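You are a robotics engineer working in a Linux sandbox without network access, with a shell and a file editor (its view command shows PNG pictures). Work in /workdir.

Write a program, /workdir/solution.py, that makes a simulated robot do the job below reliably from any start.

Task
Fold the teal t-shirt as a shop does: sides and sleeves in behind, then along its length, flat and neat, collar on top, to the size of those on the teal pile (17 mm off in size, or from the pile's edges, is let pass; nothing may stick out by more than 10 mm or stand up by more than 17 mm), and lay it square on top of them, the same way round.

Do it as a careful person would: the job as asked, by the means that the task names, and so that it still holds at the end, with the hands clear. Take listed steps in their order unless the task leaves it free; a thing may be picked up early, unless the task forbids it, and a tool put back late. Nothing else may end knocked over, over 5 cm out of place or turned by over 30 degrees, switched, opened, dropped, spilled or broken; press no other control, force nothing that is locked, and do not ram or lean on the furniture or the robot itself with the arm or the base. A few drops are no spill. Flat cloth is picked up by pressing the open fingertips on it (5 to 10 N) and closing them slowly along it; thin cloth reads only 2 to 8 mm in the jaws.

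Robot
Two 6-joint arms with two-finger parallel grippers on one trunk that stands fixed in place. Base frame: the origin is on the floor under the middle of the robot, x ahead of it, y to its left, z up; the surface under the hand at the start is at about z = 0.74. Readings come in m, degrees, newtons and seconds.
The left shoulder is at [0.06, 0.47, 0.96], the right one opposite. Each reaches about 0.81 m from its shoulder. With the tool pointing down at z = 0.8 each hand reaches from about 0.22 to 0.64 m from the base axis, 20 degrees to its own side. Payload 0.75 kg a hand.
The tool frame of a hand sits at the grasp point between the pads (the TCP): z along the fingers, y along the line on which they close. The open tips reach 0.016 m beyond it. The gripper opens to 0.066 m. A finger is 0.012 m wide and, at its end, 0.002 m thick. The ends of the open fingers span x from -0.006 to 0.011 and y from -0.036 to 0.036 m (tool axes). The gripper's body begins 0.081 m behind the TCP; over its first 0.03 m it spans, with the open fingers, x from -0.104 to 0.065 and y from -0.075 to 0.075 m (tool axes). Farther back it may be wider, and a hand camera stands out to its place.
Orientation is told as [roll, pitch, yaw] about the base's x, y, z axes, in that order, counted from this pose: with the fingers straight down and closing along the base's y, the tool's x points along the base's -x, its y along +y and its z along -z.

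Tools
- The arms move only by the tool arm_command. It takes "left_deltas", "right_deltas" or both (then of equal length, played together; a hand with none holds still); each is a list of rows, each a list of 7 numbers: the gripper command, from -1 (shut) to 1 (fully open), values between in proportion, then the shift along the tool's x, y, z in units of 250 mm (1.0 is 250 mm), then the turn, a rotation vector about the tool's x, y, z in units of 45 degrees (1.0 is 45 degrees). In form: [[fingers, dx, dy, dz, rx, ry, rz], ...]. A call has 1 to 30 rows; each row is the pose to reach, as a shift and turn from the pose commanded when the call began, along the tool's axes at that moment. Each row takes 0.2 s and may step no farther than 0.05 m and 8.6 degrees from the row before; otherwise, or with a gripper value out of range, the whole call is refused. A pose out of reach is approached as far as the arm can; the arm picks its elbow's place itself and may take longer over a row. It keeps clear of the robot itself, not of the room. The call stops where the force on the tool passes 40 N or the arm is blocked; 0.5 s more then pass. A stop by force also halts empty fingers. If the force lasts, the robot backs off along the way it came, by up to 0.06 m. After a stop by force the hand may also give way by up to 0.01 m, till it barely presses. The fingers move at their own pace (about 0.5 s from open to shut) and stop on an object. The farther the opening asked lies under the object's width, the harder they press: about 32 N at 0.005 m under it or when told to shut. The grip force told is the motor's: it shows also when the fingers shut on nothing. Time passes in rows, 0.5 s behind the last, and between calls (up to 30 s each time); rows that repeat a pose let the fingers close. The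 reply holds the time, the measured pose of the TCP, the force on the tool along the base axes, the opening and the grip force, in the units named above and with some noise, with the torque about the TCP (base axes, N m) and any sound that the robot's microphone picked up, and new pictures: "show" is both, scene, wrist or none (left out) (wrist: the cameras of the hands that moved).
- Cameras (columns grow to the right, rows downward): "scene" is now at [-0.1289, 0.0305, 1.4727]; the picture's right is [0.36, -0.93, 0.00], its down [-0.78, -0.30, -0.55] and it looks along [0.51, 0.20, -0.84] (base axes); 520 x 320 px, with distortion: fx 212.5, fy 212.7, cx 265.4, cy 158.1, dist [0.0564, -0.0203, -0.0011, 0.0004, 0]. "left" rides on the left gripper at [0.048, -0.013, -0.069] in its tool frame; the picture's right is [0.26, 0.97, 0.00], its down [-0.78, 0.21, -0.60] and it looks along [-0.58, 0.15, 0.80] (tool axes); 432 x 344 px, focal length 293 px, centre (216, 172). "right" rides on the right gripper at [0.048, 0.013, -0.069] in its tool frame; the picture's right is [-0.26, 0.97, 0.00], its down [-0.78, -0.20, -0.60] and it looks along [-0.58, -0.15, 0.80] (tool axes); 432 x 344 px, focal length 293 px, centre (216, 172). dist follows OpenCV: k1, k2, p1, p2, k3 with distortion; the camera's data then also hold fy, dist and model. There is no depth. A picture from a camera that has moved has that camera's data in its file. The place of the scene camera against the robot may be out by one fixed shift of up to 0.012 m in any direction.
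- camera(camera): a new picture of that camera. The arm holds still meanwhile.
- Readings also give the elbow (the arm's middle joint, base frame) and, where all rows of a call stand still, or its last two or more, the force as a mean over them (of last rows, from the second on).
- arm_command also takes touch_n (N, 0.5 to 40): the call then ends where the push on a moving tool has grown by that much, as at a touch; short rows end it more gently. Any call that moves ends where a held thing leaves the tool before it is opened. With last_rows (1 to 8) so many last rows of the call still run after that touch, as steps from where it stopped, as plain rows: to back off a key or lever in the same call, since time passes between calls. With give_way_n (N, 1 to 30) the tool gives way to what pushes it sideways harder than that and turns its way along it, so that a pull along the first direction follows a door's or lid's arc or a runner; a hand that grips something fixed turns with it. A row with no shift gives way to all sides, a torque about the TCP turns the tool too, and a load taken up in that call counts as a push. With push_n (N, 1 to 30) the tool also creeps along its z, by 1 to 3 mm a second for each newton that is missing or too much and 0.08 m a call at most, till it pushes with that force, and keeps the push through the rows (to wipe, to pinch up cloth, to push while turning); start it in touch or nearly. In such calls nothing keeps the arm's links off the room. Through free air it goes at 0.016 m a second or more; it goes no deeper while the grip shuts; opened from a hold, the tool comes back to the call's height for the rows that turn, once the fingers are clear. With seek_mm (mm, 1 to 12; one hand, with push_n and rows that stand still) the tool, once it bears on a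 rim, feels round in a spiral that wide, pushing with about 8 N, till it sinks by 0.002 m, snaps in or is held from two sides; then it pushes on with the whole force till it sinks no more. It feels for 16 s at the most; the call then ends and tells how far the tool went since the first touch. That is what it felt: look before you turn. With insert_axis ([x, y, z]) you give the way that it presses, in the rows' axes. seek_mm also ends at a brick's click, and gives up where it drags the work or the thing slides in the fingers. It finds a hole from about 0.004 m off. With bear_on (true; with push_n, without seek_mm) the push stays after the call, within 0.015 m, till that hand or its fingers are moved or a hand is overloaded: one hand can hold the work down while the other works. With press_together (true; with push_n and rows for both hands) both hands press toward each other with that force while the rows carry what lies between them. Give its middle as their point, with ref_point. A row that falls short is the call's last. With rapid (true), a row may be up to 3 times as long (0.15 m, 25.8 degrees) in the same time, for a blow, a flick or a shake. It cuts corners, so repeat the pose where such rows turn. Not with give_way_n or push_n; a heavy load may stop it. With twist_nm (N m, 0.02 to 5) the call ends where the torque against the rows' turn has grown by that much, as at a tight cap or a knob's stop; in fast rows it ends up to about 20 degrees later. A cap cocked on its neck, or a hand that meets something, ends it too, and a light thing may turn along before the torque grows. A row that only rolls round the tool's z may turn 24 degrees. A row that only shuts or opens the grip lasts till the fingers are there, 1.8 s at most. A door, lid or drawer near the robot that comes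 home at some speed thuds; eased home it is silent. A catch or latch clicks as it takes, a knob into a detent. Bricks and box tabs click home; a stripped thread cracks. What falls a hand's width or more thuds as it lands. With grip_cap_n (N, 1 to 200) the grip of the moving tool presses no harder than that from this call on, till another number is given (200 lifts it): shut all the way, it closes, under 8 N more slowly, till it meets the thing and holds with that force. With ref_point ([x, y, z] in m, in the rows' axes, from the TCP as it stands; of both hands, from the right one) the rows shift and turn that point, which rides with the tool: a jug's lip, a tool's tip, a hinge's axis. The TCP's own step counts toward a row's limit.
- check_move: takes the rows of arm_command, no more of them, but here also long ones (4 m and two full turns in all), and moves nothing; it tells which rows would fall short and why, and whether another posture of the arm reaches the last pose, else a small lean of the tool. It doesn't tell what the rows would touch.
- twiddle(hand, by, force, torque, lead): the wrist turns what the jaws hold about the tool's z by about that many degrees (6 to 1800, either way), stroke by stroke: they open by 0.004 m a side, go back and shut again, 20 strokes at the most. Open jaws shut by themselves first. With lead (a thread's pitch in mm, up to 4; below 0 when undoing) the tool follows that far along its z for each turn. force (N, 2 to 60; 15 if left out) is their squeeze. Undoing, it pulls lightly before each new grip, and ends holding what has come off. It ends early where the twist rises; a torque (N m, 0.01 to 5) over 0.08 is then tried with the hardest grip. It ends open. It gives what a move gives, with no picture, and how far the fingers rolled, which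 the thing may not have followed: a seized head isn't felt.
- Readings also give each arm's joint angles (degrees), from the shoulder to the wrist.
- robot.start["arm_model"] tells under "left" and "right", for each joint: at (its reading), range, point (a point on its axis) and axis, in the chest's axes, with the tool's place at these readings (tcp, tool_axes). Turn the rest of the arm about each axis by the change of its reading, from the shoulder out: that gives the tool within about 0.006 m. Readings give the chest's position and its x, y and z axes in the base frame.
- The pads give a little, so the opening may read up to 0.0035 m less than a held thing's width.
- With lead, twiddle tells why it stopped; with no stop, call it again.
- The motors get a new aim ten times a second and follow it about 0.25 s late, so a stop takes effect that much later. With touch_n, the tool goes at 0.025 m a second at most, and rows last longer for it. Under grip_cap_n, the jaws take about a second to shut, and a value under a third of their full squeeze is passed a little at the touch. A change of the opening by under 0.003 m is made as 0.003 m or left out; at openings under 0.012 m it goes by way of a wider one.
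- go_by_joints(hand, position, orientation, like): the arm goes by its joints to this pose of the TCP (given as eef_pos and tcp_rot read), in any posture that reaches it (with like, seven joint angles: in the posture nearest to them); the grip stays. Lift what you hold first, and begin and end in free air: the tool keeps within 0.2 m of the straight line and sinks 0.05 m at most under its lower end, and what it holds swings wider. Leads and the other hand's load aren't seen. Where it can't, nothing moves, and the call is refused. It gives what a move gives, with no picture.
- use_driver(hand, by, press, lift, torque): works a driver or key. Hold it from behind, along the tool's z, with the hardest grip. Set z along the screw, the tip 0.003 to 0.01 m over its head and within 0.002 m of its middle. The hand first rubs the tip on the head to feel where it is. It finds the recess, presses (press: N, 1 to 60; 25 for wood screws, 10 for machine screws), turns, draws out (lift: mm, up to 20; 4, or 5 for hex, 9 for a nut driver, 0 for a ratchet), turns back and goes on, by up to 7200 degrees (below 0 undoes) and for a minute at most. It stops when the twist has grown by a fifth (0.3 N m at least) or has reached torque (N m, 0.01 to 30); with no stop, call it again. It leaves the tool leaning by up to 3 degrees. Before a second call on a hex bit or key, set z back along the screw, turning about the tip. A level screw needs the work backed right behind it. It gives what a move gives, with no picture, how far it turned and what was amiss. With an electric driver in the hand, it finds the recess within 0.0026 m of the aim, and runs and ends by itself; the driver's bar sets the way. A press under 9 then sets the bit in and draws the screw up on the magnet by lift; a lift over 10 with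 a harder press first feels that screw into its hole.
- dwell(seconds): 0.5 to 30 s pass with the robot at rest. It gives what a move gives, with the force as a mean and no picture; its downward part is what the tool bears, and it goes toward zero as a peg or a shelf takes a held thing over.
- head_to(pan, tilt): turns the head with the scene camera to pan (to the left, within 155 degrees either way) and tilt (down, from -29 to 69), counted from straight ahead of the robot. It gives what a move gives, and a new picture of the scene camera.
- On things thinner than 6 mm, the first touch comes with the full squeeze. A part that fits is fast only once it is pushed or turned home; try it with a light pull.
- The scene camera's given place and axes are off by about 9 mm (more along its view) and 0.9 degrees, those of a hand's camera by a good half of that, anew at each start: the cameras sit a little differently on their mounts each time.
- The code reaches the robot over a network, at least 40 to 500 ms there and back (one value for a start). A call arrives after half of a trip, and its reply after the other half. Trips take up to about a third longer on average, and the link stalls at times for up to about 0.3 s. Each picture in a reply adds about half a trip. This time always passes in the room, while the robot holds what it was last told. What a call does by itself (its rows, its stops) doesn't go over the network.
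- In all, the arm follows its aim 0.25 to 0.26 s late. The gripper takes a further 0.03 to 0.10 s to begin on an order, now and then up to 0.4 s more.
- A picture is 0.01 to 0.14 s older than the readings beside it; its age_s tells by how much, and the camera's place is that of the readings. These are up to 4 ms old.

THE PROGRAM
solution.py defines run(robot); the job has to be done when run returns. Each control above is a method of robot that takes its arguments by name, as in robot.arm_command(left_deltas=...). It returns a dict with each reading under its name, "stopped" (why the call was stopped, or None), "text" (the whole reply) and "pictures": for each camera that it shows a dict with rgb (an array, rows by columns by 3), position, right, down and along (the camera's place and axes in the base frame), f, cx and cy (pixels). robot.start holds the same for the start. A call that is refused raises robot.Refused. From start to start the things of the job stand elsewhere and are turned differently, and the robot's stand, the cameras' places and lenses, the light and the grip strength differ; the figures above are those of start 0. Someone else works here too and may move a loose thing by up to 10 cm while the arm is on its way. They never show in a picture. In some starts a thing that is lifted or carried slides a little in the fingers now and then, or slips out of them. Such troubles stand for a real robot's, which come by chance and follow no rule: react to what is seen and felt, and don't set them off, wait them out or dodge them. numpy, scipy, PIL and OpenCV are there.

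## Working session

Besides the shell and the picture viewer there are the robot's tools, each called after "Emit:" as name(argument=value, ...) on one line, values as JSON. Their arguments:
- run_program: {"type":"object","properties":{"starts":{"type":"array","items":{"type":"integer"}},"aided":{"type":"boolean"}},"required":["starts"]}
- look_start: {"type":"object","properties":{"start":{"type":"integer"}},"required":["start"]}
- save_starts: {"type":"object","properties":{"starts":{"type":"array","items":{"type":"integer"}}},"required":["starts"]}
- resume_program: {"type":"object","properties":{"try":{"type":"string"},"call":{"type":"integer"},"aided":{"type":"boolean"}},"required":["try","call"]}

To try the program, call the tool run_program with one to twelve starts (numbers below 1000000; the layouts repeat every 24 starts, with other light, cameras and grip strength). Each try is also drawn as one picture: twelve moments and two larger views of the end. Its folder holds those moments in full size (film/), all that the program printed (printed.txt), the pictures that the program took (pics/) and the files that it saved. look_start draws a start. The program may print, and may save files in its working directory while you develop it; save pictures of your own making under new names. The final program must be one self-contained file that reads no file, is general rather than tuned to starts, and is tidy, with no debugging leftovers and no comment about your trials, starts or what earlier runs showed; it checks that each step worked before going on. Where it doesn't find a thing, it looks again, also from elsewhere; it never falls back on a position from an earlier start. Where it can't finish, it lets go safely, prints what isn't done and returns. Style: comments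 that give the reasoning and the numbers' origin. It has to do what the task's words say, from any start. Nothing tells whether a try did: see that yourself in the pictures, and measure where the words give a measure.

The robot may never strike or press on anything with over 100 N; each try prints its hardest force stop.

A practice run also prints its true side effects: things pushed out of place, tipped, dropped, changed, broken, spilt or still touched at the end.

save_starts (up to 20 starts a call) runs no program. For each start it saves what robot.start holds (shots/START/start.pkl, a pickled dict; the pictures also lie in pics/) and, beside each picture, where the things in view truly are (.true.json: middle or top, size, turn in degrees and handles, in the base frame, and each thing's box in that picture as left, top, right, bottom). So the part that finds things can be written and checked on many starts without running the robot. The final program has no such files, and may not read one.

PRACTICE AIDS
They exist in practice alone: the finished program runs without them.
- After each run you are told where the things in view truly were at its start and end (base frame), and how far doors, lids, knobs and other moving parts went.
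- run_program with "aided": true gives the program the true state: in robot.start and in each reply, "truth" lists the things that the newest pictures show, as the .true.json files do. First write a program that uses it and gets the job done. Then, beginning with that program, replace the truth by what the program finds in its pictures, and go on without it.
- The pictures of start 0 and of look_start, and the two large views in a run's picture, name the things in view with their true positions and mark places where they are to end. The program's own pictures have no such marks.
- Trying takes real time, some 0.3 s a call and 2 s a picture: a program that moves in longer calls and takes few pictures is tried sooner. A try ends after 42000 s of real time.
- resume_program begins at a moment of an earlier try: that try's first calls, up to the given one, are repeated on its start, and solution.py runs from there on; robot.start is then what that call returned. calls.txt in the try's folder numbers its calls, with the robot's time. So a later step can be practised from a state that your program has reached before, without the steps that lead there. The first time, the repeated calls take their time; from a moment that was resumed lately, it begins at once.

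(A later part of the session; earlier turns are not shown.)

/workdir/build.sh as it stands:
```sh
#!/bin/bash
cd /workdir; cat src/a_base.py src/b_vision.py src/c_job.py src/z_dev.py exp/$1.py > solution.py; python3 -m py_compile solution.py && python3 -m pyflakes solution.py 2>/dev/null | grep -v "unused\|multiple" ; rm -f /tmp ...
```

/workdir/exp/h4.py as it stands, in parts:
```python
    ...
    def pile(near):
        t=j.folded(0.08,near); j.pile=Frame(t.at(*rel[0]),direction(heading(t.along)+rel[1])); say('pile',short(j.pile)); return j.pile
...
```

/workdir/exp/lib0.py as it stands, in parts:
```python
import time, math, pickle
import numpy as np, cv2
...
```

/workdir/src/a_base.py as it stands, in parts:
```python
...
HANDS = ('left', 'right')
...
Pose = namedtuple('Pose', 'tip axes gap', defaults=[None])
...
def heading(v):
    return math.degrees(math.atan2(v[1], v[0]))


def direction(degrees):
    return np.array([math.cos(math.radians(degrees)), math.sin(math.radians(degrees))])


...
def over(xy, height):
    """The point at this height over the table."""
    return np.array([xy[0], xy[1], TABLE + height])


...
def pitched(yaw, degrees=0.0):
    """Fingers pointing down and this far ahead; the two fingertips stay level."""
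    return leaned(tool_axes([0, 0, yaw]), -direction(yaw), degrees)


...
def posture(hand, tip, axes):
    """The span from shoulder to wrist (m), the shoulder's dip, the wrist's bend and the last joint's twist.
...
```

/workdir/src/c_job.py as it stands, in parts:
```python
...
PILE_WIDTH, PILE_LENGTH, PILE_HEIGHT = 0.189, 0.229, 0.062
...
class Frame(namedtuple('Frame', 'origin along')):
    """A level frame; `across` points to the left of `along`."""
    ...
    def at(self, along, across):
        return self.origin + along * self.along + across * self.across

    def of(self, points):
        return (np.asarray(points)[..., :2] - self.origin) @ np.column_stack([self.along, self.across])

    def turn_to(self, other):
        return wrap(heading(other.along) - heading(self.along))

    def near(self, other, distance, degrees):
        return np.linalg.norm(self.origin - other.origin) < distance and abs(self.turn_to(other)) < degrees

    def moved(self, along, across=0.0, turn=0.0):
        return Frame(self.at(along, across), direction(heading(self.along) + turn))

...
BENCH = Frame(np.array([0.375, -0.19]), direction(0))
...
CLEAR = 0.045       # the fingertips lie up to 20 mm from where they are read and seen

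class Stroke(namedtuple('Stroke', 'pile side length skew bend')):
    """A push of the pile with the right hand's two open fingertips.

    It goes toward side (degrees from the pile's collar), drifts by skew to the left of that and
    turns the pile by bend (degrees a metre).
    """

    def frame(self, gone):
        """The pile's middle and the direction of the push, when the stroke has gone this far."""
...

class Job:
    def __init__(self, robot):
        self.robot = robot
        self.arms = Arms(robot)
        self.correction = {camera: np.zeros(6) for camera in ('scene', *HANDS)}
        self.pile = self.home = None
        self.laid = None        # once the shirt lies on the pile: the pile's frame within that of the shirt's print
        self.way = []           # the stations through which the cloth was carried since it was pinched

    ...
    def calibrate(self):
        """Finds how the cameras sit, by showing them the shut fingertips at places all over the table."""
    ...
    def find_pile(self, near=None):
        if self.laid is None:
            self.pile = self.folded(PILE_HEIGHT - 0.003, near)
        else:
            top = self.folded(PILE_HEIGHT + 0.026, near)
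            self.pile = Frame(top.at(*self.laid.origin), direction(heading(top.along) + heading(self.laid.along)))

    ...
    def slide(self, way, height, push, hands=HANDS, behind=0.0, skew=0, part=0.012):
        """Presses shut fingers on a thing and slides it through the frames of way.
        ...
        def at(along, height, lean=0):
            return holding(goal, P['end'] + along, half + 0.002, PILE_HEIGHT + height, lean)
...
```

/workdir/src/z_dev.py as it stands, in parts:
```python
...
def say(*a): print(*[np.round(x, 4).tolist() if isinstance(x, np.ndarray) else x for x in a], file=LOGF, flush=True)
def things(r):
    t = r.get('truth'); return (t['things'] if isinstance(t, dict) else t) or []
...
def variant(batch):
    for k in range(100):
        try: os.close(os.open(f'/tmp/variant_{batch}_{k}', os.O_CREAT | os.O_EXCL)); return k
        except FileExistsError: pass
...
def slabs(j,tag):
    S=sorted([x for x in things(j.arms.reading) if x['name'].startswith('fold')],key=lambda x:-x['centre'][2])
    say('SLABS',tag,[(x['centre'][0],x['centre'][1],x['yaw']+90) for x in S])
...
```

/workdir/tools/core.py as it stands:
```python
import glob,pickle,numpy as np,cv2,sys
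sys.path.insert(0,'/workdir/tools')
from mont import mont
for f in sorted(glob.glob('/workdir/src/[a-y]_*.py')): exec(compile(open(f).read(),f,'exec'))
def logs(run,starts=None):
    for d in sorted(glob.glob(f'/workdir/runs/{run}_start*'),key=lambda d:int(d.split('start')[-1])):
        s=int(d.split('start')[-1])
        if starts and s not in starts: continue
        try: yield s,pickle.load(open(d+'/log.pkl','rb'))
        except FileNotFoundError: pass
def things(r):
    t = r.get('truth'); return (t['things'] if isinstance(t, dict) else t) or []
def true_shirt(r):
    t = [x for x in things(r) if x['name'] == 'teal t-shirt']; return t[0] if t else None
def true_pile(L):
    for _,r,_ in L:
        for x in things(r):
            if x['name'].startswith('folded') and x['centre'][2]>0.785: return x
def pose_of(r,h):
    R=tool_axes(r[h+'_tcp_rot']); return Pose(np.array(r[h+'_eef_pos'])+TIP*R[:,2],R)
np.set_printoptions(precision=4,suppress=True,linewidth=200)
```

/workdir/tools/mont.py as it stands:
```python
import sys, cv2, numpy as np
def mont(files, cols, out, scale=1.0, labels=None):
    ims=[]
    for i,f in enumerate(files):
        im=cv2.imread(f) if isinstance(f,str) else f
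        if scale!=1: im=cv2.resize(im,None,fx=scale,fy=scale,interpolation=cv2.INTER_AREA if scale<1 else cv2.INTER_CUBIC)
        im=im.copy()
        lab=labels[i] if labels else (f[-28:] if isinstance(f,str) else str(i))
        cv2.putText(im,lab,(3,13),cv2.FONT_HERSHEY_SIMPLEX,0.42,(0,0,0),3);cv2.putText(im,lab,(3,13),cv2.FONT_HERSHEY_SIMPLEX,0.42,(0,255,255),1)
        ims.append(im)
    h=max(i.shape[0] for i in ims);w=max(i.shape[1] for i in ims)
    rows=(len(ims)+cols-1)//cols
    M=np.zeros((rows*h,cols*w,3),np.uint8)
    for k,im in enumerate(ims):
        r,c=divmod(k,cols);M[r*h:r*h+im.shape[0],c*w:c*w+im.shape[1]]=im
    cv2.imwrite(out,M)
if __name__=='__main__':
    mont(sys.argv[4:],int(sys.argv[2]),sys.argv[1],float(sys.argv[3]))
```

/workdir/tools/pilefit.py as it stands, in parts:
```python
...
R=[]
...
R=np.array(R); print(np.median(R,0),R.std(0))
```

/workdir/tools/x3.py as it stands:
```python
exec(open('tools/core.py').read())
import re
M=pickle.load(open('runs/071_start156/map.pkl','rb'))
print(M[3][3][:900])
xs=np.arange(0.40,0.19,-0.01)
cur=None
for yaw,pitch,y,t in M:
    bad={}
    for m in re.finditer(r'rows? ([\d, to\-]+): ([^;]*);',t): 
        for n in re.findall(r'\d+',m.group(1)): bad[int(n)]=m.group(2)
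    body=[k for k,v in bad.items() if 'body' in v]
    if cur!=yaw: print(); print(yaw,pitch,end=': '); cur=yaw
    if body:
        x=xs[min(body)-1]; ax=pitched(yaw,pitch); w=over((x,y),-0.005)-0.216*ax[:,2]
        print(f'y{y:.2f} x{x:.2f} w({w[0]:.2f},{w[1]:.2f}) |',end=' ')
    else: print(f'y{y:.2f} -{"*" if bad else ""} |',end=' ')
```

```bash
cd /workdir && cat >> tools/x3.py <<'E'
print()
for yaw,pitch,y,t in M:
    if 'short' in t and 'body' not in t: print(yaw,round(y,2),t[:260])
E
python3 tools/x3.py | tail -22
```

```text
50 26: y-0.05 x0.26 w(0.20,-0.12) | y-0.15 x0.27 w(0.21,-0.22) | y-0.25 x0.27 w(0.21,-0.32) | y-0.35 x0.27 w(0.21,-0.42) | y-0.45 x0.27 w(0.21,-0.52) | y-0.55 x0.27 w(0.21,-0.62) | y-0.65 - | y-0.75 - | y-0.85 - | 
70 26: y-0.05 x0.26 w(0.23,-0.14) | y-0.15 x0.26 w(0.23,-0.24) | y-0.25 x0.26 w(0.23,-0.34) | y-0.35 x0.26 w(0.23,-0.44) | y-0.45 x0.26 w(0.23,-0.54) | y-0.55 x0.26 w(0.23,-0.64) | y-0.65 - | y-0.75 - | y-0.85 - | 
90 26: y-0.05 x0.24 w(0.24,-0.14) | y-0.15 x0.24 w(0.24,-0.24) | y-0.25 x0.24 w(0.24,-0.34) | y-0.35 x0.24 w(0.24,-0.44) | y-0.45 x0.24 w(0.24,-0.54) | y-0.55 x0.24 w(0.24,-0.64) | y-0.65 - | y-0.75 - | y-0.85 - | 
110 26: y-0.05 x0.23 w(0.26,-0.14) | y-0.15 x0.23 w(0.26,-0.24) | y-0.25 x0.23 w(0.26,-0.34) | y-0.35 x0.23 w(0.26,-0.44) | y-0.45 x0.23 w(0.26,-0.54) | y-0.55 x0.23 w(0.26,-0.64) | y-0.65 - | y-0.75 -* | y-0.85 -* | 
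130 26: y-0.05 x0.21 w(0.27,-0.12) | y-0.15 x0.21 w(0.27,-0.22) | y-0.25 x0.21 w(0.27,-0.32) | y-0.35 x0.21 w(0.27,-0.42) | y-0.45 x0.21 w(0.27,-0.52) | y-0.55 x0.21 w(0.27,-0.62) | y-0.65 -* | y-0.75 -* | y-0.85 -* | 
-40 -0.65 right hand would fall short: row 10, 11, 12, 13, 14, 15, 18, 19, 20, 21 (row 10: the arm can't take that pose from this posture; short by 0.007 m and 0.0 degrees; no clear posture reaches the last pose from here; it does with the tool turned by [-2.0, 29.0, -6
-20 -0.55 right hand would fall short: row 5, 6, 7, 8, 9, 10, 11, 12, 13, 14, 15, 16, 17, 18, 19, 20, 21 (row 5: the arm can't take that pose from this posture; short by 0.005 m and 0.0 degrees; no clear posture reaches the last pose from here)
0 -0.45 right hand would fall short: row 4, 15, 16, 17, 18, 19, 20, 21 (row 4: the arm can't take that pose from this posture; short by 0.005 m and 0.0 degrees; no clear posture reaches the last pose from here)
-130 -0.05 right hand would fall short: row 1, 2, 3, 4, 5, 6, 7, 8, 9, 10, 11, 12, 13, 14, 15, 16, 17, 18, 19, 20, 21 (row 1: joint 6 at its end (1 is at the shoulder); short by 0.08 m and 3.0 degrees; no clear posture reaches the last pose from here; it does with the to
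-130 -0.15 right hand would fall short: row 4, 5, 6, 7, 8, 9, 10, 11, 12, 13, 14, 15, 16, 17, 18, 19, 20, 21 (row 4: joint 6 at its end (1 is at the shoulder); short by 0.011 m and 1.0 degrees; no clear posture reaches the last pose from here; it does with the tool turne
-130 -0.25 right hand would fall short: row 13, 14, 15, 16, 17, 18, 19, 20, 21 (row 13: joint 6 at its end (1 is at the shoulder); short by 0.012 m and 1.0 degrees; no clear posture reaches the last pose from here; it does with the tool turned by [17.0, 21.0, -12.0] degr
-110 -0.05 right hand would fall short: row 1, 2, 3, 4, 5, 6, 7, 16, 17, 18, 19, 20, 21 (row 1: joint 2 at its end (1 is at the shoulder); short by 0.045 m and 2.0 degrees; no clear posture reaches the last pose from here)
-90 -0.05 right hand would fall short: row 1, 2, 3, 4, 17, 18, 19, 20, 21 (row 1: joint 2 at its end (1 is at the shoulder); short by 0.028 m and 1.0 degrees; no clear posture reaches the last pose from here)
-70 -0.85 right hand would fall short: row 20 (row 20: the arm can't take that pose from this posture; short by 0.007 m and 0.0 degrees; another posture of the arm reaches the last pose)
-50 -0.55 right hand would fall short: row 14, 15, 16, 17, 18, 19, 20, 21 (row 14: joint 6 at its end (1 is at the shoulder); short by 0.011 m and 0.0 degrees; no clear posture reaches the last pose from here)
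-50 -0.65 right hand would fall short: row 15, 16, 17, 18, 19, 20, 21 (row 15: joint 6 at its end (1 is at the shoulder); short by 0.012 m and 1.0 degrees; no clear posture reaches the last pose from here; it does with the tool turned by [4.0, 28.0, -9.0] degrees about 
-50 -0.75 right hand would fall short: row 10, 11, 12, 13, 14, 15, 16, 17, 18, 19, 20, 21 (row 10: joint 6 at its end (1 is at the shoulder); short by 0.008 m and 0.0 degrees; another posture of the arm reaches the last pose)
110 -0.75 right hand would fall short: row 21 (row 21: joint 6 at its end (1 is at the shoulder); short by 0.011 m and 1.0 degrees; no clear posture reaches the last pose from here; it does with the tool turned by [5.0, -13.0, -7.0] degrees about the base axes)
110 -0.85 right hand would fall short: row 1, 17, 18, 19, 20, 21 (row 1: joint 2 at its end (1 is at the shoulder); short by 0.01 m and 0.0 degrees; no clear posture reaches the last pose from here; it does with the tool turned by [5.0, -13.0, -7.0] degrees about the ba
130 -0.65 right hand would fall short: row 15, 16, 17, 18, 19, 20, 21 (row 15: joint 6 at its end (1 is at the shoulder); short by 0.012 m and 1.0 degrees; no clear posture reaches the last pose from here; it does with the tool turned by [9.0, -10.0, -7.0] degrees about
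130 -0.75 right hand would fall short: row 7, 8, 9, 10, 11, 12, 13, 14, 15, 16, 17, 18, 19, 20, 21 (row 7: joint 6 at its end (1 is at the shoulder); short by 0.013 m and 1.0 degrees; another posture of the arm reaches the last pose)
130 -0.85 right hand would fall short: row 1, 2, 3, 4, 5, 6, 7, 8, 9, 10, 11, 12, 13, 14, 15, 16, 17, 18, 19, 20, 21 (row 1: joint 6 at its end (1 is at the shoulder); short by 0.039 m and 1.0 degrees; another posture of the arm reaches the last pose)
```

```bash
cd /workdir && cp -r src src_old70 && python3 - <<'E'
import re
s=open('src/c_job.py').read()
a=s.index("class Stroke("); b=s.index("class Job:")
s=s[:a]+'''class Stroke(namedtuple('Stroke', 'pile side length bend')):
    """A push of the pile with the right hand's two open fingertips.

    It goes toward side (degrees from the pile's collar) and turns the pile by bend (degrees a metre).
    """

    def frame(self, gone):
        """The pile's middle and the direction of the push, when the stroke has gone this far."""
        turn = self.bend * gone
        return self.pile.moved(0, 0, self.side + turn / 2).moved(gone, 0, turn / 2)

    def end(self):
        return self.frame(self.length).moved(0, 0, -self.side)

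    def pusher(self, gone, clear=0.0):
        """To bend the pile's way, the push has to pass its middle by the curvature times its half depth squared.

        The fingers widen upward; pitched, only their tips touch. From behind the wrist has less room for that.
        """
        frame = self.frame(gone)
        depth, pitch = (PILE_WIDTH / 2, 26) if self.side else (PILE_LENGTH / 2, 18)
        return Pose(over(frame.at(-depth - clear, -depth ** 2 * math.radians(self.bend)), 0.018), pitched(heading(frame.along), pitch))

    def possible(self, margin):
        """Within reach, over the table (its near edge lies at x < 0.225) and clear of the robot, which ends at y = -0.7."""
        for gone, clear in ((0, CLEAR), (0, 0), (self.length, 0)):
            tip, axes, _ = self.pusher(gone, clear)
            span, _, bend, turn = posture('right', tip, axes)
            if min(0.625 + clear - span, max(tip[0] - 0.275, min(tip[0] - 0.24, -0.7 - tip[1])),
                   0.002 * (126 - bend), 0.002 * (172 - abs(turn))) < margin:
                return False
        return True


def way_home(pile, home, most=4, margin=0.0):
    """The best of the ways of up to so many strokes that bring the pile home: its cost and its strokes.

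    The cost is the miss in metres, with 30 degrees as 4 cm, and a little for each stroke and its bend.
    The pile stays on the fingers round a bend of 400 degrees a metre. It ends some 15 mm from where
    a stroke should take it, so later strokes need that much room.
    """
    ways = [(math.hypot(np.linalg.norm(pile.origin - home.origin), pile.turn_to(home) * 0.04 / 30), [])]
    for side in (-90, 0, 90) if most and ways[0][0] > 0.015 else ():
        way = pile.moved(0, 0, side).of(home.origin)
        lengths = {min(np.linalg.norm(way), longest) for longest in (0.24, 0.14, 0.07)[:most] if way[0] > 0.02}
        # To turn the pile, the first stroke may also take it beyond home.
        for length in lengths | ({0.05, 0.1} if not margin and abs(way[0]) < 0.07 else set()):
            for turn in (0, -13, 13, -26, 26, -39, 39):
                stroke = Stroke(pile, side, length, turn / length)
                if abs(stroke.bend) < 400 and stroke.possible(margin):
                    cost, rest = way_home(stroke.end(), home, most - 1, 0.015)
                    ways.append((cost + 0.004 + 0.004 * (stroke.bend / 400) ** 2, [stroke, *rest]))
    return min(ways, key=lambda way: way[0])


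'''+s[b:]
open('src/c_job.py','w').write(s)
E
cat > tools/w1.py <<'E'
exec(open('/workdir/tools/core.py').read())
import time
from multiprocessing import Pool
H=[(0.45,-0.39,-4),(0.5,-0.49,-1),(0.357,-0.59,-27),(0.54,-0.53,12),(0.473,-0.405,33),(0.427,-0.647,-22),(0.325,-0.515,20),(0.545,-0.595,-29),(0.4,-0.423,-29),(0.579,-0.627,-22),(0.392,-0.64,13),(0.354,-0.384,8),(0.442,-0.524,16),(0.475,-0.495,-30),(0.481,-0.469,-12),(0.417,-0.444,-26),(0.46,-0.545,-32),(0.503,-0.567,6),(0.42,-0.523,0),(0.428,-0.391,17),
(0.536,-0.45,-33),(0.62,-0.53,-33),(0.62,-0.53,33),(0.32,-0.5,-33),(0.32,-0.5,33),(0.47,-0.39,-33)]
def sim(home,noise,rng,v=False):
    n=lambda s:noise*rng.normal()*s
    p=Frame(BENCH.origin+[n(0.008),n(0.01)],direction(heading(BENCH.along)+n(4))); k=0; tm=0
    for k in range(10):
        seen=p.moved(n(0.003),n(0.004),n(1.5))
        t=time.time(); c,S=way_home(seen,home); tm=max(tm,time.time()-t)
        if not S or seen.near(home,0.025,15) or k==9: break
        s=S[0]
        if v: print('     ',np.round(s[1:],3),np.round(s.end().origin,3),round(heading(s.end().along)),round(c,3),len(S),round(time.time()-t,1))
        L=max(0,s.length+n(0.009))
        p=Stroke(p,s.side,L,s.bend*(1-noise*rng.uniform(0,0.3))+n(3)/max(L,0.05)).end().moved(n(0.004),n(0.004))
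    return np.linalg.norm(p.origin-home.origin),abs(p.turn_to(home)),k,tm
N=int(sys.argv[1])
def one(h):
    x,y,a=h; rng=np.random.default_rng(0)
    home=Frame(np.array([x,y]),direction(a)); r0=sim(home,0,rng,len(sys.argv)>2); R=np.array([sim(home,1,rng) for _ in range(N)] or [r0])
    return f"{h} ideal {1000*r0[0]:.0f} {r0[1]:.0f} n{r0[2]} | mean {1000*R[:,0].mean():.0f} {R[:,1].mean():.0f} n{R[:,2].mean():.1f} max {1000*R[:,0].max():.0f} {R[:,1].max():.0f} fail {np.mean((R[:,0]>0.04)|(R[:,1]>25)):.2f} t {R[:,3].max():.1f}"
with Pool(1 if len(sys.argv)>2 else os.cpu_count()) as p:
    for r in p.imap(one,H): print(r,flush=True)
E
sed -i 's/^import time/import time,os/' tools/w1.py; nproc; time python3 tools/w1.py 6
```

```text
2
(0.45, -0.39, -4) ideal 12 4 n3 | mean 11 6 n4.2 max 16 12 fail 0.00 t 0.7
(0.5, -0.49, -1) ideal 6 1 n3 | mean 11 8 n3.5 max 23 16 fail 0.00 t 2.1
(0.357, -0.59, -27) ideal 2 1 n3 | mean 11 5 n3.5 max 16 9 fail 0.00 t 1.9
(0.54, -0.53, 12) ideal 1 1 n3 | mean 9 6 n3.5 max 14 11 fail 0.00 t 4.6
(0.473, -0.405, 33) ideal 1 7 n2 | mean 12 6 n3.5 max 17 13 fail 0.00 t 1.0
(0.427, -0.647, -22) ideal 5 4 n3 | mean 10 6 n4.2 max 16 11 fail 0.00 t 2.3
(0.325, -0.515, 20) ideal 1 7 n4 | mean 13 7 n5.2 max 24 12 fail 0.00 t 1.8
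(0.545, -0.595, -29) ideal 3 3 n3 | mean 9 5 n4.3 max 14 14 fail 0.00 t 8.2
(0.4, -0.423, -29) ideal 3 3 n3 | mean 16 4 n5.8 max 61 12 fail 0.17 t 1.8
(0.579, -0.627, -22) ideal 3 4 n4 | mean 15 5 n6.2 max 21 10 fail 0.00 t 15.9
(0.392, -0.64, 13) ideal 1 0 n3 | mean 9 7 n3.2 max 20 11 fail 0.00 t 2.3
(0.354, -0.384, 8) ideal 1 8 n2 | mean 11 7 n2.3 max 18 15 fail 0.00 t 0.4
(0.442, -0.524, 16) ideal 6 3 n2 | mean 13 5 n3.5 max 18 7 fail 0.00 t 1.3
(0.475, -0.495, -30) ideal 4 9 n4 | mean 10 4 n6.2 max 18 8 fail 0.00 t 1.7
(0.481, -0.469, -12) ideal 7 12 n2 | mean 8 5 n4.8 max 18 15 fail 0.00 t 1.3
(0.417, -0.444, -26) ideal 3 13 n2 | mean 10 5 n4.5 max 19 12 fail 0.00 t 0.9
(0.46, -0.545, -32) ideal 2 6 n4 | mean 15 7 n4.8 max 22 10 fail 0.00 t 1.6
(0.503, -0.567, 6) ideal 5 6 n2 | mean 12 3 n3.7 max 19 6 fail 0.00 t 2.5
(0.42, -0.523, 0) ideal 1 0 n3 | mean 10 4 n5.0 max 16 5 fail 0.00 t 1.1
(0.428, -0.391, 17) ideal 1 4 n2 | mean 12 5 n1.8 max 19 10 fail 0.00 t 0.3
(0.536, -0.45, -33) ideal 0 6 n4 | mean 10 6 n5.7 max 21 14 fail 0.00 t 9.8
(0.62, -0.53, -33) ideal 0 6 n4 | mean 16 4 n4.2 max 31 10 fail 0.00 t 21.0
Still running in the background as job /tmp/bash_jobs.1000/382a1e071287 (pid 20594).
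```

```bash
cd /workdir && kill -- -$(cat /tmp/bash_jobs.1000/382a1e071287/pid) 2>/dev/null; python3 - <<'E'
s=open('src/c_job.py').read()
a=s.index("def way_home("); b=s.index("class Job:")
s=s[:a]+'''def way_home(pile, home, most=4, margin=0.0, bound=np.inf):
    """The best of the ways of up to so many strokes that bring the pile home: its cost and its strokes.

    The cost is the miss in metres, with 30 degrees as 4 cm, and 7 mm or more for each stroke; ways
    that cost more than bound are of no interest. The pile stays on the fingers round a bend of 400
    degrees a metre. It ends some 15 mm from where a stroke should take it, so later ones need that room.
    """
    distance = np.linalg.norm(pile.origin - home.origin)
    best = math.hypot(distance, pile.turn_to(home) * 0.04 / 30), []
    if not most or max(0.007 * math.ceil(distance / 0.24), distance - 0.24 * most) > min(bound, best[0]):
        return best
    for side in (-90, 0, 90):
        ahead = pile.moved(0, 0, side).of(home.origin)[0]
        lengths = {min(distance, longest) for longest in (0.24, 0.14, 0.07)[:most] if ahead > 0.02}
        # To turn the pile, the first stroke may also take it beyond home.
        for length in sorted(lengths | ({0.05, 0.1} if not margin and abs(ahead) < 0.07 else set()), reverse=True):
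            for turn in (0, -13, 13, -26, 26, -39, 39):
                stroke = Stroke(pile, side, length, turn / length)
                price = 0.007 + 0.004 * (stroke.bend / 400) ** 2
                if abs(stroke.bend) < 400 and stroke.possible(margin):
                    cost, rest = way_home(stroke.end(), home, most - 1, 0.015, min(bound, best[0]) - price)
                    if cost + price < best[0]:
                        best = cost + price, [stroke, *rest]
    return best


'''+s[b:]
open('src/c_job.py','w').write(s)
E
time timeout 560 python3 tools/w1.py 5
```

```text
(0.45, -0.39, -4) ideal 12 4 n3 | mean 14 6 n3.4 max 36 11 fail 0.00 t 0.5
(0.5, -0.49, -1) ideal 6 1 n3 | mean 15 7 n3.6 max 23 11 fail 0.00 t 1.8
(0.357, -0.59, -27) ideal 2 1 n3 | mean 12 6 n3.4 max 36 9 fail 0.00 t 0.7
(0.54, -0.53, 12) ideal 1 1 n3 | mean 12 5 n3.0 max 23 6 fail 0.00 t 2.3
(0.473, -0.405, 33) ideal 1 7 n2 | mean 12 4 n2.6 max 23 7 fail 0.00 t 0.5
(0.427, -0.647, -22) ideal 5 4 n3 | mean 7 5 n3.4 max 11 11 fail 0.00 t 1.1
(0.325, -0.515, 20) ideal 1 7 n4 | mean 11 7 n4.2 max 24 14 fail 0.00 t 1.7
(0.545, -0.595, -29) ideal 3 3 n3 | mean 11 5 n3.8 max 17 13 fail 0.00 t 3.8
(0.4, -0.423, -29) ideal 3 3 n3 | mean 11 8 n3.6 max 23 12 fail 0.00 t 0.3
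(0.579, -0.627, -22) ideal 3 4 n4 | mean 15 5 n4.8 max 18 10 fail 0.00 t 4.5
(0.392, -0.64, 13) ideal 7 0 n2 | mean 12 3 n2.8 max 26 4 fail 0.00 t 0.5
(0.354, -0.384, 8) ideal 1 8 n2 | mean 10 6 n2.0 max 17 12 fail 0.00 t 0.4
(0.442, -0.524, 16) ideal 6 3 n2 | mean 20 7 n2.0 max 29 15 fail 0.00 t 0.5
(0.475, -0.495, -30) ideal 4 9 n4 | mean 19 4 n4.4 max 27 6 fail 0.00 t 2.4
(0.481, -0.469, -12) ideal 7 12 n2 | mean 9 5 n4.0 max 15 7 fail 0.00 t 1.3
(0.417, -0.444, -26) ideal 3 13 n2 | mean 12 4 n4.0 max 17 13 fail 0.00 t 0.5
(0.46, -0.545, -32) ideal 12 6 n3 | mean 15 6 n5.2 max 22 10 fail 0.00 t 1.6
(0.503, -0.567, 6) ideal 5 6 n2 | mean 13 4 n3.2 max 18 9 fail 0.00 t 1.5
(0.42, -0.523, 0) ideal 7 0 n2 | mean 16 4 n2.6 max 22 6 fail 0.00 t 0.5
(0.428, -0.391, 17) ideal 6 9 n1 | mean 12 3 n2.0 max 16 10 fail 0.00 t 0.2
(0.536, -0.45, -33) ideal 0 6 n4 | mean 12 7 n4.0 max 18 12 fail 0.00 t 6.0
(0.62, -0.53, -33) ideal 0 6 n4 | mean 15 4 n4.0 max 31 6 fail 0.00 t 6.6
(0.62, -0.53, 33) ideal 6 6 n3 | mean 9 6 n3.4 max 18 9 fail 0.00 t 3.5
(0.32, -0.5, -33) ideal 2 7 n2 | mean 15 9 n2.8 max 19 14 fail 0.00 t 0.3
(0.32, -0.5, 33) ideal 5 6 n4 | mean 11 10 n4.8 max 20 19 fail 0.00 t 1.7
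(0.47, -0.39, -33) ideal 3 6 n4 | mean 16 3 n5.8 max 20 6 fail 0.00 t 1.8
real	3m24.806s
user	6m30.237s
sys	0m0.138s
```

```bash
cd /workdir && cat > exp/q2.py <<'E'
P={}
def job(robot):
    j=Job(robot); v=variant('q2')
    j.calibrate(); j.find_pile(); j.home=j.pile; slabs(j,'start')
    for push in (10,16,6,22):
        for back in (0,1):
            goal=j.home if back else Frame(np.array([0.38,-0.26]),j.pile.along)
            j.slide([j.pile,goal],PILE_HEIGHT+0.012,push,('right',)); 
            k=[i for i,(t,r,c) in enumerate(robot.log) if '!' in t][-1]; r=robot.log[k][1]
            S=sorted([x for x in things(r) if x['name'].startswith('fold')],key=lambda x:-x['centre'][2])
            say('DRAG',push,back,r['right_contact_force'],np.round(1000*(np.array(S[0]['centre'][:2])-goal.origin)),[np.round(1000*(np.array(x['centre'][:2])-S[0]['centre'][:2])).astype(int).tolist() for x in S[1:]])
            j.find_pile(goal.origin)
E
./build.sh q2
```

```text
(no output)
```

Emit:
run_program(starts=[156,132,108,84,157,159], aided=true)

```text
start 156: the program ran to its end; ended at 48 s after 17 calls; force stops 1, the hardest at 40 N; side effects: none; picture: runs/072_start156/film.png
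truly, at the start (base frame, m): teal t-shirt middle [0.519, 0.007, 0.768], its own corners (two of the hem, then the upper outer ends) [[0.463, 0.041, 0.742], [0.469, -0.051, 0.742], [0.491, -0.085, 0.741], [0.497, 0.098, 0.741]], the middle of its top edge [0.611, -0.037, 0.742], 20% lying open
truly, at the end (base frame, m): teal t-shirt middle [0.519, 0.007, 0.768], its own corners (two of the hem, then the upper outer ends) [[0.463, 0.041, 0.742], [0.469, -0.051, 0.742], [0.491, -0.085, 0.741], [0.497, 0.098, 0.741]], the middle of its top edge [0.611, -0.037, 0.742], 20% lying open; folded teal t-shirt middle [0.479, -0.457, 0.792], turned -102.0 degrees; folded teal t-shirt middle [0.48, -0.472, 0.771], turned -101.0 degrees; folded teal t-shirt middle [0.486, -0.465, 0.75], turned -104.0 degrees
TROUBLE no folded shirt with its print on top is in view

start 132: the program ran to its end; ended at 79 s after 29 calls; force stops 1, the hardest at 40 N; side effects: none; picture: runs/072_start132/film.png
truly, at the start (base frame, m): teal t-shirt middle [0.519, 0.007, 0.768], its own corners (two of the hem, then the upper outer ends) [[0.463, 0.041, 0.742], [0.469, -0.051, 0.742], [0.491, -0.085, 0.741], [0.497, 0.098, 0.741]], the middle of its top edge [0.611, -0.037, 0.742], 20% lying open
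truly, at the end (base frame, m): teal t-shirt middle [0.519, 0.007, 0.768], its own corners (two of the hem, then the upper outer ends) [[0.463, 0.041, 0.742], [0.469, -0.051, 0.742], [0.491, -0.085, 0.741], [0.497, 0.098, 0.741]], the middle of its top edge [0.611, -0.037, 0.742], 20% lying open; folded teal t-shirt middle [0.477, -0.457, 0.792], turned -103.0 degrees; folded teal t-shirt middle [0.478, -0.468, 0.771], turned -102.0 degrees; folded teal t-shirt middle [0.485, -0.462, 0.75], turned -104.0 degrees
TROUBLE no folded shirt with its print on top is in view

start 108: the program ran to its end; ended at 105 s after 32 calls; force stops 0; side effects: none; picture: runs/072_start108/film.png
truly, at the start (base frame, m): teal t-shirt middle [0.519, 0.007, 0.768], its own corners (two of the hem, then the upper outer ends) [[0.463, 0.041, 0.742], [0.469, -0.051, 0.742], [0.491, -0.085, 0.741], [0.497, 0.098, 0.741]], the middle of its top edge [0.611, -0.037, 0.742], 20% lying open
truly, at the end (base frame, m): teal t-shirt middle [0.519, 0.007, 0.768], its own corners (two of the hem, then the upper outer ends) [[0.463, 0.041, 0.742], [0.469, -0.051, 0.742], [0.491, -0.085, 0.741], [0.497, 0.098, 0.741]], the middle of its top edge [0.611, -0.037, 0.742], 20% lying open; folded teal t-shirt middle [0.484, -0.453, 0.792], turned -101.0 degrees; folded teal t-shirt middle [0.488, -0.47, 0.771], turned -99.0 degrees; folded teal t-shirt middle [0.495, -0.465, 0.75], turned -102.0 degrees

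start 84: the program ran to its end; ended at 49 s after 17 calls; force stops 1, the hardest at 40 N; side effects: none; picture: runs/072_start84/film.png
truly, at the start (base frame, m): teal t-shirt middle [0.519, 0.007, 0.768], its own corners (two of the hem, then the upper outer ends) [[0.463, 0.041, 0.742], [0.469, -0.051, 0.742], [0.491, -0.085, 0.741], [0.497, 0.098, 0.741]], the middle of its top edge [0.611, -0.037, 0.742], 20% lying open; folded teal t-shirt middle [0.481, -0.469, 0.792], turned -102.0 degrees; folded teal t-shirt middle [0.483, -0.483, 0.771], turned -101.0 degrees
truly, at the end (base frame, m): teal t-shirt middle [0.519, 0.007, 0.768], its own corners (two of the hem, then the upper outer ends) [[0.463, 0.041, 0.742], [0.469, -0.051, 0.742], [0.491, -0.085, 0.741], [0.497, 0.098, 0.741]], the middle of its top edge [0.611, -0.037, 0.742], 20% lying open; folded teal t-shirt middle [0.479, -0.454, 0.792], turned -103.0 degrees; folded teal t-shirt middle [0.481, -0.469, 0.771], turned -101.0 degrees; folded teal t-shirt middle [0.487, -0.462, 0.75], turned -104.0 degrees
TROUBLE no folded shirt with its print on top is in view

start 157: the program ran to its end; ended at 96 s after 32 calls; force stops 0; side effects: none; picture: runs/072_start157/film.png
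truly, at the start (base frame, m): teal t-shirt middle [0.447, 0.078, 0.768], its own corners (two of the hem, then the upper outer ends) [[0.382, 0.09, 0.742], [0.419, 0.006, 0.742], [0.452, -0.018, 0.741], [0.395, 0.156, 0.741]], the middle of its top edge [0.548, 0.068, 0.742], 21% lying open
truly, at the end (base frame, m): teal t-shirt middle [0.447, 0.078, 0.768], its own corners (two of the hem, then the upper outer ends) [[0.382, 0.09, 0.742], [0.419, 0.006, 0.742], [0.452, -0.018, 0.741], [0.395, 0.156, 0.741]], the middle of its top edge [0.548, 0.068, 0.742], 21% lying open; folded teal t-shirt middle [0.419, -0.436, 0.792], turned -118.0 degrees; folded teal t-shirt middle [0.417, -0.446, 0.771], turned -117.0 degrees; folded teal t-shirt middle [0.425, -0.444, 0.75], turned -119.0 degrees

start 159: the program ran to its end; ended at 112 s after 32 calls; force stops 0; side effects: tee pile was pushed out of place; picture: runs/072_start159/film.png
truly, at the start (base frame, m): teal t-shirt middle [0.474, -0.141, 0.768], its own corners (two of the hem, then the upper outer ends) [[0.409, -0.13, 0.742], [0.448, -0.214, 0.742], [0.481, -0.237, 0.741], [0.42, -0.064, 0.741]], the middle of its top edge [0.575, -0.15, 0.742], 21% lying open
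truly, at the end (base frame, m): teal t-shirt middle [0.464, -0.084, 0.766], its own corners (two of the hem, then the upper outer ends) [[0.42, -0.038, 0.742], [0.395, -0.112, 0.741], [0.419, -0.132, 0.743], [0.463, -0.001, 0.741]], the middle of its top edge [0.548, -0.166, 0.744], 19% lying open; folded teal t-shirt middle [0.545, -0.53, 0.771], turned -115.0 degrees
```

```bash
cd /workdir && for d in runs/072_*; do echo $d; grep -hE "^(SLABS|DRAG|TROUBLE)" $d/log.txt; done
```

```text
runs/072_start108
SLABS start [(0.481, -0.469, -12.0), (0.483, -0.483, -11.0), (0.489, -0.476, -13.0)]
DRAG 10 0 [0.7, -5.6, 11.2] [8.0, -10.0] [[1, -15], [8, -8]]
DRAG 10 1 [-4.6, 4.7, 12.0] [0.0, 13.0] [[2, -14], [8, -8]]
DRAG 16 0 [4.0, -5.9, 17.8] [18.0, -13.0] [[2, -15], [8, -9]]
DRAG 16 1 [-3.6, 4.8, 15.9] [6.0, 19.0] [[2, -15], [9, -9]]
DRAG 6 0 [0.2, -2.8, 2.4] [10.0, -8.0] [[3, -16], [9, -10]]
DRAG 6 1 [-4.2, 3.6, 7.5] [-1.0, 9.0] [[2, -15], [9, -9]]
DRAG 22 0 [6.6, -7.4, 19.7] [23.0, -14.0] [[2, -15], [9, -9]]
DRAG 22 1 [-5.2, 7.3, 23.6] [10.0, 27.0] [[3, -17], [10, -11]]
runs/072_start132
SLABS start [(0.481, -0.469, -12.0), (0.483, -0.483, -11.0), (0.489, -0.476, -13.0)]
DRAG 10 0 [1.8, -5.9, 11.1] [7.0, -11.0] [[2, -15], [8, -9]]
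DRAG 10 1 [-4.5, 3.8, 11.7] [3.0, 13.0] [[1, -14], [7, -7]]
DRAG 16 0 [3.8, -6.5, 17.7] [20.0, -15.0] [[1, -15], [8, -8]]
DRAG 16 1 [-3.6, 6.3, 16.6] [7.0, 20.0] [[1, -14], [7, -7]]
DRAG 6 0 [2.3, -3.4, 5.7] [13.0, -10.0] [[1, -13], [7, -7]]
DRAG 6 1 [-3.2, 3.1, 8.7] [-0.0, 10.0] [[0, -12], [7, -5]]
DRAG 22 0 [-1.8, 1.3, 2.3] [98.0, -197.0] [[0, -11], [7, -5]]
TROUBLE no folded shirt with its print on top is in view
runs/072_start156
SLABS start [(0.481, -0.469, -12.0), (0.483, -0.483, -11.0), (0.489, -0.476, -13.0)]
DRAG 10 0 [0.1, -5.0, 11.2] [7.0, -10.0] [[2, -15], [8, -8]]
DRAG 10 1 [-4.4, 4.3, 10.9] [3.0, 13.0] [[1, -14], [8, -8]]
DRAG 16 0 [0.2, -1.1, 2.7] [99.0, -197.0] [[1, -15], [7, -8]]
TROUBLE no folded shirt with its print on top is in view
runs/072_start157
SLABS start [(0.417, -0.444, -26.0), (0.416, -0.448, -25.0), (0.423, -0.444, -28.0)]
DRAG 10 0 [-0.2, -5.3, 9.8] [0.0, -13.0] [[-1, -10], [6, -7]]
DRAG 10 1 [-1.6, 6.2, 11.6] [-6.0, 17.0] [[-2, -10], [6, -6]]
DRAG 16 0 [0.9, -7.5, 16.5] [7.0, -12.0] [[-1, -10], [6, -7]]
DRAG 16 1 [-1.8, 7.3, 16.8] [-1.0, 24.0] [[-1, -11], [6, -7]]
DRAG 6 0 [-1.3, -5.1, 7.5] [1.0, -9.0] [[-1, -12], [7, -8]]
DRAG 6 1 [-2.5, 2.7, 7.8] [-8.0, 14.0] [[-1, -11], [6, -8]]
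DRAG 22 0 [1.2, -10.8, 26.2] [12.0, -12.0] [[-1, -11], [6, -8]]
DRAG 22 1 [0.9, 8.7, 24.6] [4.0, 26.0] [[-1, -11], [6, -8]]
runs/072_start159
SLABS start []
DRAG 10 0 [3.4, -3.4, 7.6] [13.0, -15.0] [[-1, -6], [6, -1]]
DRAG 10 1 [-4.8, 4.8, 10.5] [9.0, 21.0] [[-1, -6], [7, -1]]
DRAG 16 0 [5.6, -6.9, 19.3] [26.0, -18.0] [[-1, -6], [7, -1]]
DRAG 16 1 [-5.5, 7.5, 15.5] [16.0, 31.0] [[-45, 64], [-38, 69]]
DRAG 6 0 [4.6, -2.8, 7.9] [21.0, -14.0] [[-36, 72], [-28, 73]]
DRAG 6 1 [-5.0, 3.6, 7.1] [6.0, 17.0] [[-47, 61], [-39, 67]]
DRAG 22 0 [7.9, -7.3, 25.1] [33.0, -23.0] [[-42, 66], [-34, 70]]
DRAG 22 1 [-5.1, 9.1, 20.1] [26.0, 42.0] [[-46, 62], [-38, 68]]
runs/072_start84
SLABS start [(0.481, -0.469, -12.0), (0.483, -0.483, -11.0), (0.489, -0.476, -13.0)]
DRAG 10 0 [0.9, -5.1, 11.7] [8.0, -11.0] [[1, -15], [7, -8]]
DRAG 10 1 [-3.7, 4.8, 11.1] [1.0, 13.0] [[1, -15], [7, -8]]
DRAG 16 0 [-1.9, -0.5, 5.0] [99.0, -194.0] [[2, -15], [8, -8]]
TROUBLE no folded shirt with its print on top is in view
```

```bash
cd /workdir && grep -hE "^HALF " runs/065_*/log.txt runs/069_*/log.txt | cut -c1-200; grep -hE "^HALFOK" runs/065_*/log.txt runs/069_*/log.txt | sort | uniq -c; grep -hE "^(GRIPS|MISHAP)" runs/069_*/log.txt | cut -c1-150; grep -h "> rectangle" runs/069_*/log.txt | cut -c1-90 | head -40; cat > /tmp/g.py <<'E'
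exec(open('/workdir/tools/core.py').read())
z=[];c=[]
for run in ('065','069'):
  for s,L in logs(run):
    for t,r,_ in L:
        for h in HANDS:
            if t.startswith('job.calibrate both'): z.append(r[h+'_finger_gap'])
            if 'carry' in t: c.append((r[h+'_finger_gap'],s,t.split('.')[-2],h))
print(np.unique(z,return_counts=True)); print(sorted(c)[:25])
E
python3 /tmp/g.py
```

```text
HALF 0.4377625396412602 [0.1055, 0.2468] [62.0, 67.0, 62.0, 61.0, 63.0, 64.0, 67.0, 72.0, 73.0] 0.0
HALF 0.43949031723816295 [0.1078, 0.2447] [77.0, 77.0, 73.0, 67.0, 71.0, 70.0, 72.0, 72.0, 72.0] 0.0
HALF 0.4459106503538613 [0.1264, 0.2473] [71.0, 73.0, 68.0, 62.0, 61.0, 59.0, 65.0, 68.0, 70.0] 0.0
HALF 0.43638274301021024 [0.1124, 0.2424] [87.0, 80.0, 70.0, 69.0, 75.0, 74.0, 72.0, 76.0, 75.0] 0.0
HALF 0.4434714517922263 [0.1054, 0.242] [67.0, 64.0, 61.0, 54.0, 58.0, 61.0, 66.0, 66.0, 67.0] 0.0
HALF 0.44942181222567035 [0.1134, 0.2474] [71.0, 74.0, 71.0, 68.0, 69.0, 70.0, 73.0, 74.0, 76.0] 0.0
HALF 0.4466614978506852 [0.1133, 0.2467] [71.0, 72.0, 69.0, 64.0, 70.0, 71.0, 74.0, 77.0, 78.0] 0.0
HALF 0.45512294342441284 [0.1135, 0.2464] [78.0, 78.0, 76.0, 72.0, 74.0, 81.0, 83.0, 83.0, 85.0] 0.0
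HALF 0.44226063525826825 [0.1131, 0.251] [60.0, 63.0, 62.0, 59.0, 64.0, 66.0, 66.0, 66.0, 67.0] 0.0
HALF 0.4469670929371691 [0.1153, 0.2485] [72.0, 71.0, 69.0, 69.0, 68.0, 71.0, 75.0, 80.0, 81.0] 0.0
HALF 0.44355904653350636 [0.1166, 0.2481] [69.0, 67.0, 59.0, 48.0, 60.0, 67.0, 71.0, 76.0, 80.0] 0.0
HALF 0.4402525591759233 [0.1098, 0.2471] [70.0, 70.0, 67.0, 62.0, 66.0, 66.0, 67.0, 66.0, 70.0] 0.0
HALF 0.43762142870021575 [0.1304, 0.2407] [57.0, 55.0, 55.0, 55.0, 62.0, 64.0, 65.0, 68.0, 71.0] 0.0
HALF 0.43476676921887714 [0.1062, 0.2466] [63.0, 63.0, 58.0, 58.0, 63.0, 63.0, 66.0, 66.0, 67.0] 0.0
HALF 0.4462096743674693 [0.1025, 0.2466] [75.0, 75.0, 75.0, 77.0, 77.0, 73.0, 73.0, 71.0, 74.0] 0.0
HALF 0.43602121016743783 [0.1063, 0.2437] [66.0, 66.0, 66.0, 62.0, 64.0, 67.0, 67.0, 69.0, 69.0] 0.0
HALF 0.4458102782673864 [0.1149, 0.2482] [63.0, 61.0, 57.0, 57.0, 63.0, 65.0, 65.0, 67.0, 67.0] 0.0
HALF 0.4435067837899551 [0.1122, 0.2468] [69.0, 67.0, 60.0, 51.0, 48.0, 40.0, 31.0, 33.0, 40.0] 0.0
HALF 0.44289017103629075 [0.1094, 0.2444] [56.0, 55.0, 56.0, 61.0, 64.0, 65.0, 65.0, 67.0, 68.0] 0.0
HALF 0.4309003840461426 [0.1018, 0.242] [57.0, 57.0, 51.0, 46.0, 48.0, 51.0, 50.0, 48.0, 47.0] 0.0
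HALF 0.4399151637952362 [0.1115, 0.249] [60.0, 60.0, 57.0, 59.0, 65.0, 65.0, 62.0, 60.0, 58.0] 0.0
HALF 0.43698900705583055 [0.1163, 0.2432] [51.0, 51.0, 51.0, 51.0, 55.0, 57.0, 57.0, 59.0, 59.0] 0.0
      3 HALFOK False
     19 HALFOK True
GRIPS [0.2217, -0.0531] [0.1924, 0.061] 0.43945421064500245 0.15011174003085323 0.027668429951091044
GRIPS [0.2118, -0.0668] [0.1892, 0.0453] 0.43367540636904134 0.15239072730044234 0.027813913914141963
GRIPS [0.1925, -0.0308] [0.1987, 0.0572] 0.44227958751734353 0.16386217283751006 0.028683189182566054
GRIPS [0.228, -0.0484] [0.196, 0.0643] 0.43772918735271094 0.14992449085730902 0.028413760618266875
GRIPS [0.2135, -0.046] [0.1955, 0.043] 0.44433934811665066 0.16000793941929098 0.028627140594266975
GRIPS [0.2092, -0.0806] [0.1968, 0.0418] 0.43386603170111115 0.16002401072378825 0.028225734335503554
GRIPS [0.2158, -0.0511] [0.1776, 0.0531] 0.4385178320626534 0.15054569887761965 0.03093348233564731
GRIPS [0.2181, -0.0445] [0.1877, 0.0427] 0.43500928655033744 0.1510689756849262 0.029136473692684222
MISHAP pinch_open_side the shirt did not come open
MISHAP pinch_open_side the shirt did not come open
GRIPS [0.2029, -0.0177] [0.1994, 0.0464] 0.44073698395155136 0.1485490060210201 0.029230367562549053
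GRIPS [0.22, -0.0441] [0.1903, 0.051] 0.44149771642989033 0.15489994293418768 0.028233926488136423
  > rectangle -> F(0.375,0.111,-88.1) 0.4395 0.1501
  > rectangle -> F(0.385,-0.019,-87.8) 0.2128 0.1634
  > rectangle -> F(0.369,0.094,-22.2) 0.226 0.1636
  > rectangle -> F(0.369,0.094,-22.2) 0.2259 0.1634
  > rectangle -> F(0.382,0.106,-87.8) 0.4337 0.1524
  > rectangle -> F(0.383,-0.037,-86.2) 0.2078 0.1672
  > rectangle -> F(0.368,0.088,-16.8) 0.2164 0.1656
  > rectangle -> F(0.369,0.088,-16.7) 0.2165 0.1654
  > rectangle -> F(0.382,0.115,-89.6) 0.4423 0.1639
  > rectangle -> F(0.395,-0.035,-77.3) 0.218 0.1823
  > rectangle -> F(0.360,0.080,-5.9) 0.2271 0.1737
  > rectangle -> F(0.360,0.080,-5.9) 0.2271 0.1738
  > rectangle -> F(0.378,0.112,-88.0) 0.4377 0.1499
  > rectangle -> F(0.382,-0.010,-93.7) 0.2141 0.1648
  > rectangle -> F(0.368,0.090,-21.5) 0.2223 0.1635
  > rectangle -> F(0.367,0.090,-22.1) 0.2222 0.1638
  > rectangle -> F(0.382,0.113,-88.5) 0.4443 0.16
  > rectangle -> F(0.382,-0.021,-75.6) 0.2237 0.1708
  > rectangle -> F(0.369,0.092,-14.2) 0.2267 0.1697
  > rectangle -> F(0.369,0.092,-14.3) 0.2266 0.1697
  > rectangle -> F(0.387,0.115,-81.9) 0.4339 0.16
  > rectangle -> F(0.400,-0.015,-82.5) 0.2111 0.1833
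  > rectangle -> F(0.371,0.085,-19.2) 0.2189 0.1785
  > rectangle -> F(0.371,0.085,-19.4) 0.2177 0.1788
  > rectangle -> F(0.378,0.114,-88.7) 0.4385 0.1505
  > rectangle -> F(0.373,-0.031,-89.8) 0.2144 0.1661
  > rectangle -> F(0.365,0.082,-19.5) 0.2254 0.1601
  > rectangle -> F(0.365,0.082,-19.6) 0.2254 0.1602
  > rectangle -> F(0.387,0.110,-88.9) 0.435 0.1511
  > rectangle -> F(0.381,-0.013,-78.7) 0.2075 0.1649
  > rectangle -> F(0.372,0.088,-21.3) 0.2102 0.1642
  > rectangle -> F(0.372,0.088,-21.3) 0.2101 0.1637
  > rectangle -> F(0.379,0.113,-92.1) 0.4407 0.1485
  > rectangle -> F(0.374,-0.024,-83.6) 0.2129 0.161
  > rectangle -> F(0.365,0.092,-14.9) 0.2201 0.159
  > rectangle -> F(0.365,0.092,-14.9) 0.2205 0.1592
  > rectangle -> F(0.392,0.113,-89.5) 0.4415 0.1549
  > rectangle -> F(0.392,-0.020,-86.3) 0.2156 0.1703
  > rectangle -> F(0.371,0.094,-13.7) 0.2266 0.1633
  > rectangle -> F(0.370,0.094,-13.9) 0.2268 0.1635
(array([0.]), array([240]))
[(0.0005, 161, 'lay_crosswise', 'left'), (0.0011, 161, 'lay_crosswise', 'left'), (0.0011, 161, 'lay_crosswise', 'left'), (0.0011, 169, 'spread', 'left'), (0.0013, 161, 'lay_crosswise', 'left'), (0.0013, 161, 'pinch_open_side', 'left'), (0.0014, 147, 'fold_near_side', 'left'), (0.0014, 147, 'lay_crosswise', 'left'), (0.0014, 147, 'lay_crosswise', 'left'), (0.0014, 147, 'lay_crosswise', 'left'), (0.0014, 147, 'lay_crosswise', 'left'), (0.0015, 145, 'fold_near_side', 'left'), (0.0015, 145, 'lay_crosswise', 'left'), (0.0015, 145, 'lay_crosswise', 'left'), (0.0015, 145, 'lay_crosswise', 'left'), (0.0016, 158, 'fold_near_side', 'left'), (0.0016, 158, 'lay_crosswise', 'left'), (0.0016, 158, 'spread', 'left'), (0.0016, 158, 'spread', 'left'), (0.0016, 158, 'spread', 'left'), (0.0017, 147, 'pinch_open_side', 'left'), (0.0017, 159, 'fold_far_side',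 'left'), (0.0017, 159, 'fold_far_side', 'left'), (0.0017, 159, 'fold_near_side', 'left'), (0.0017, 159, 'lay_crosswise', 'left')]
```

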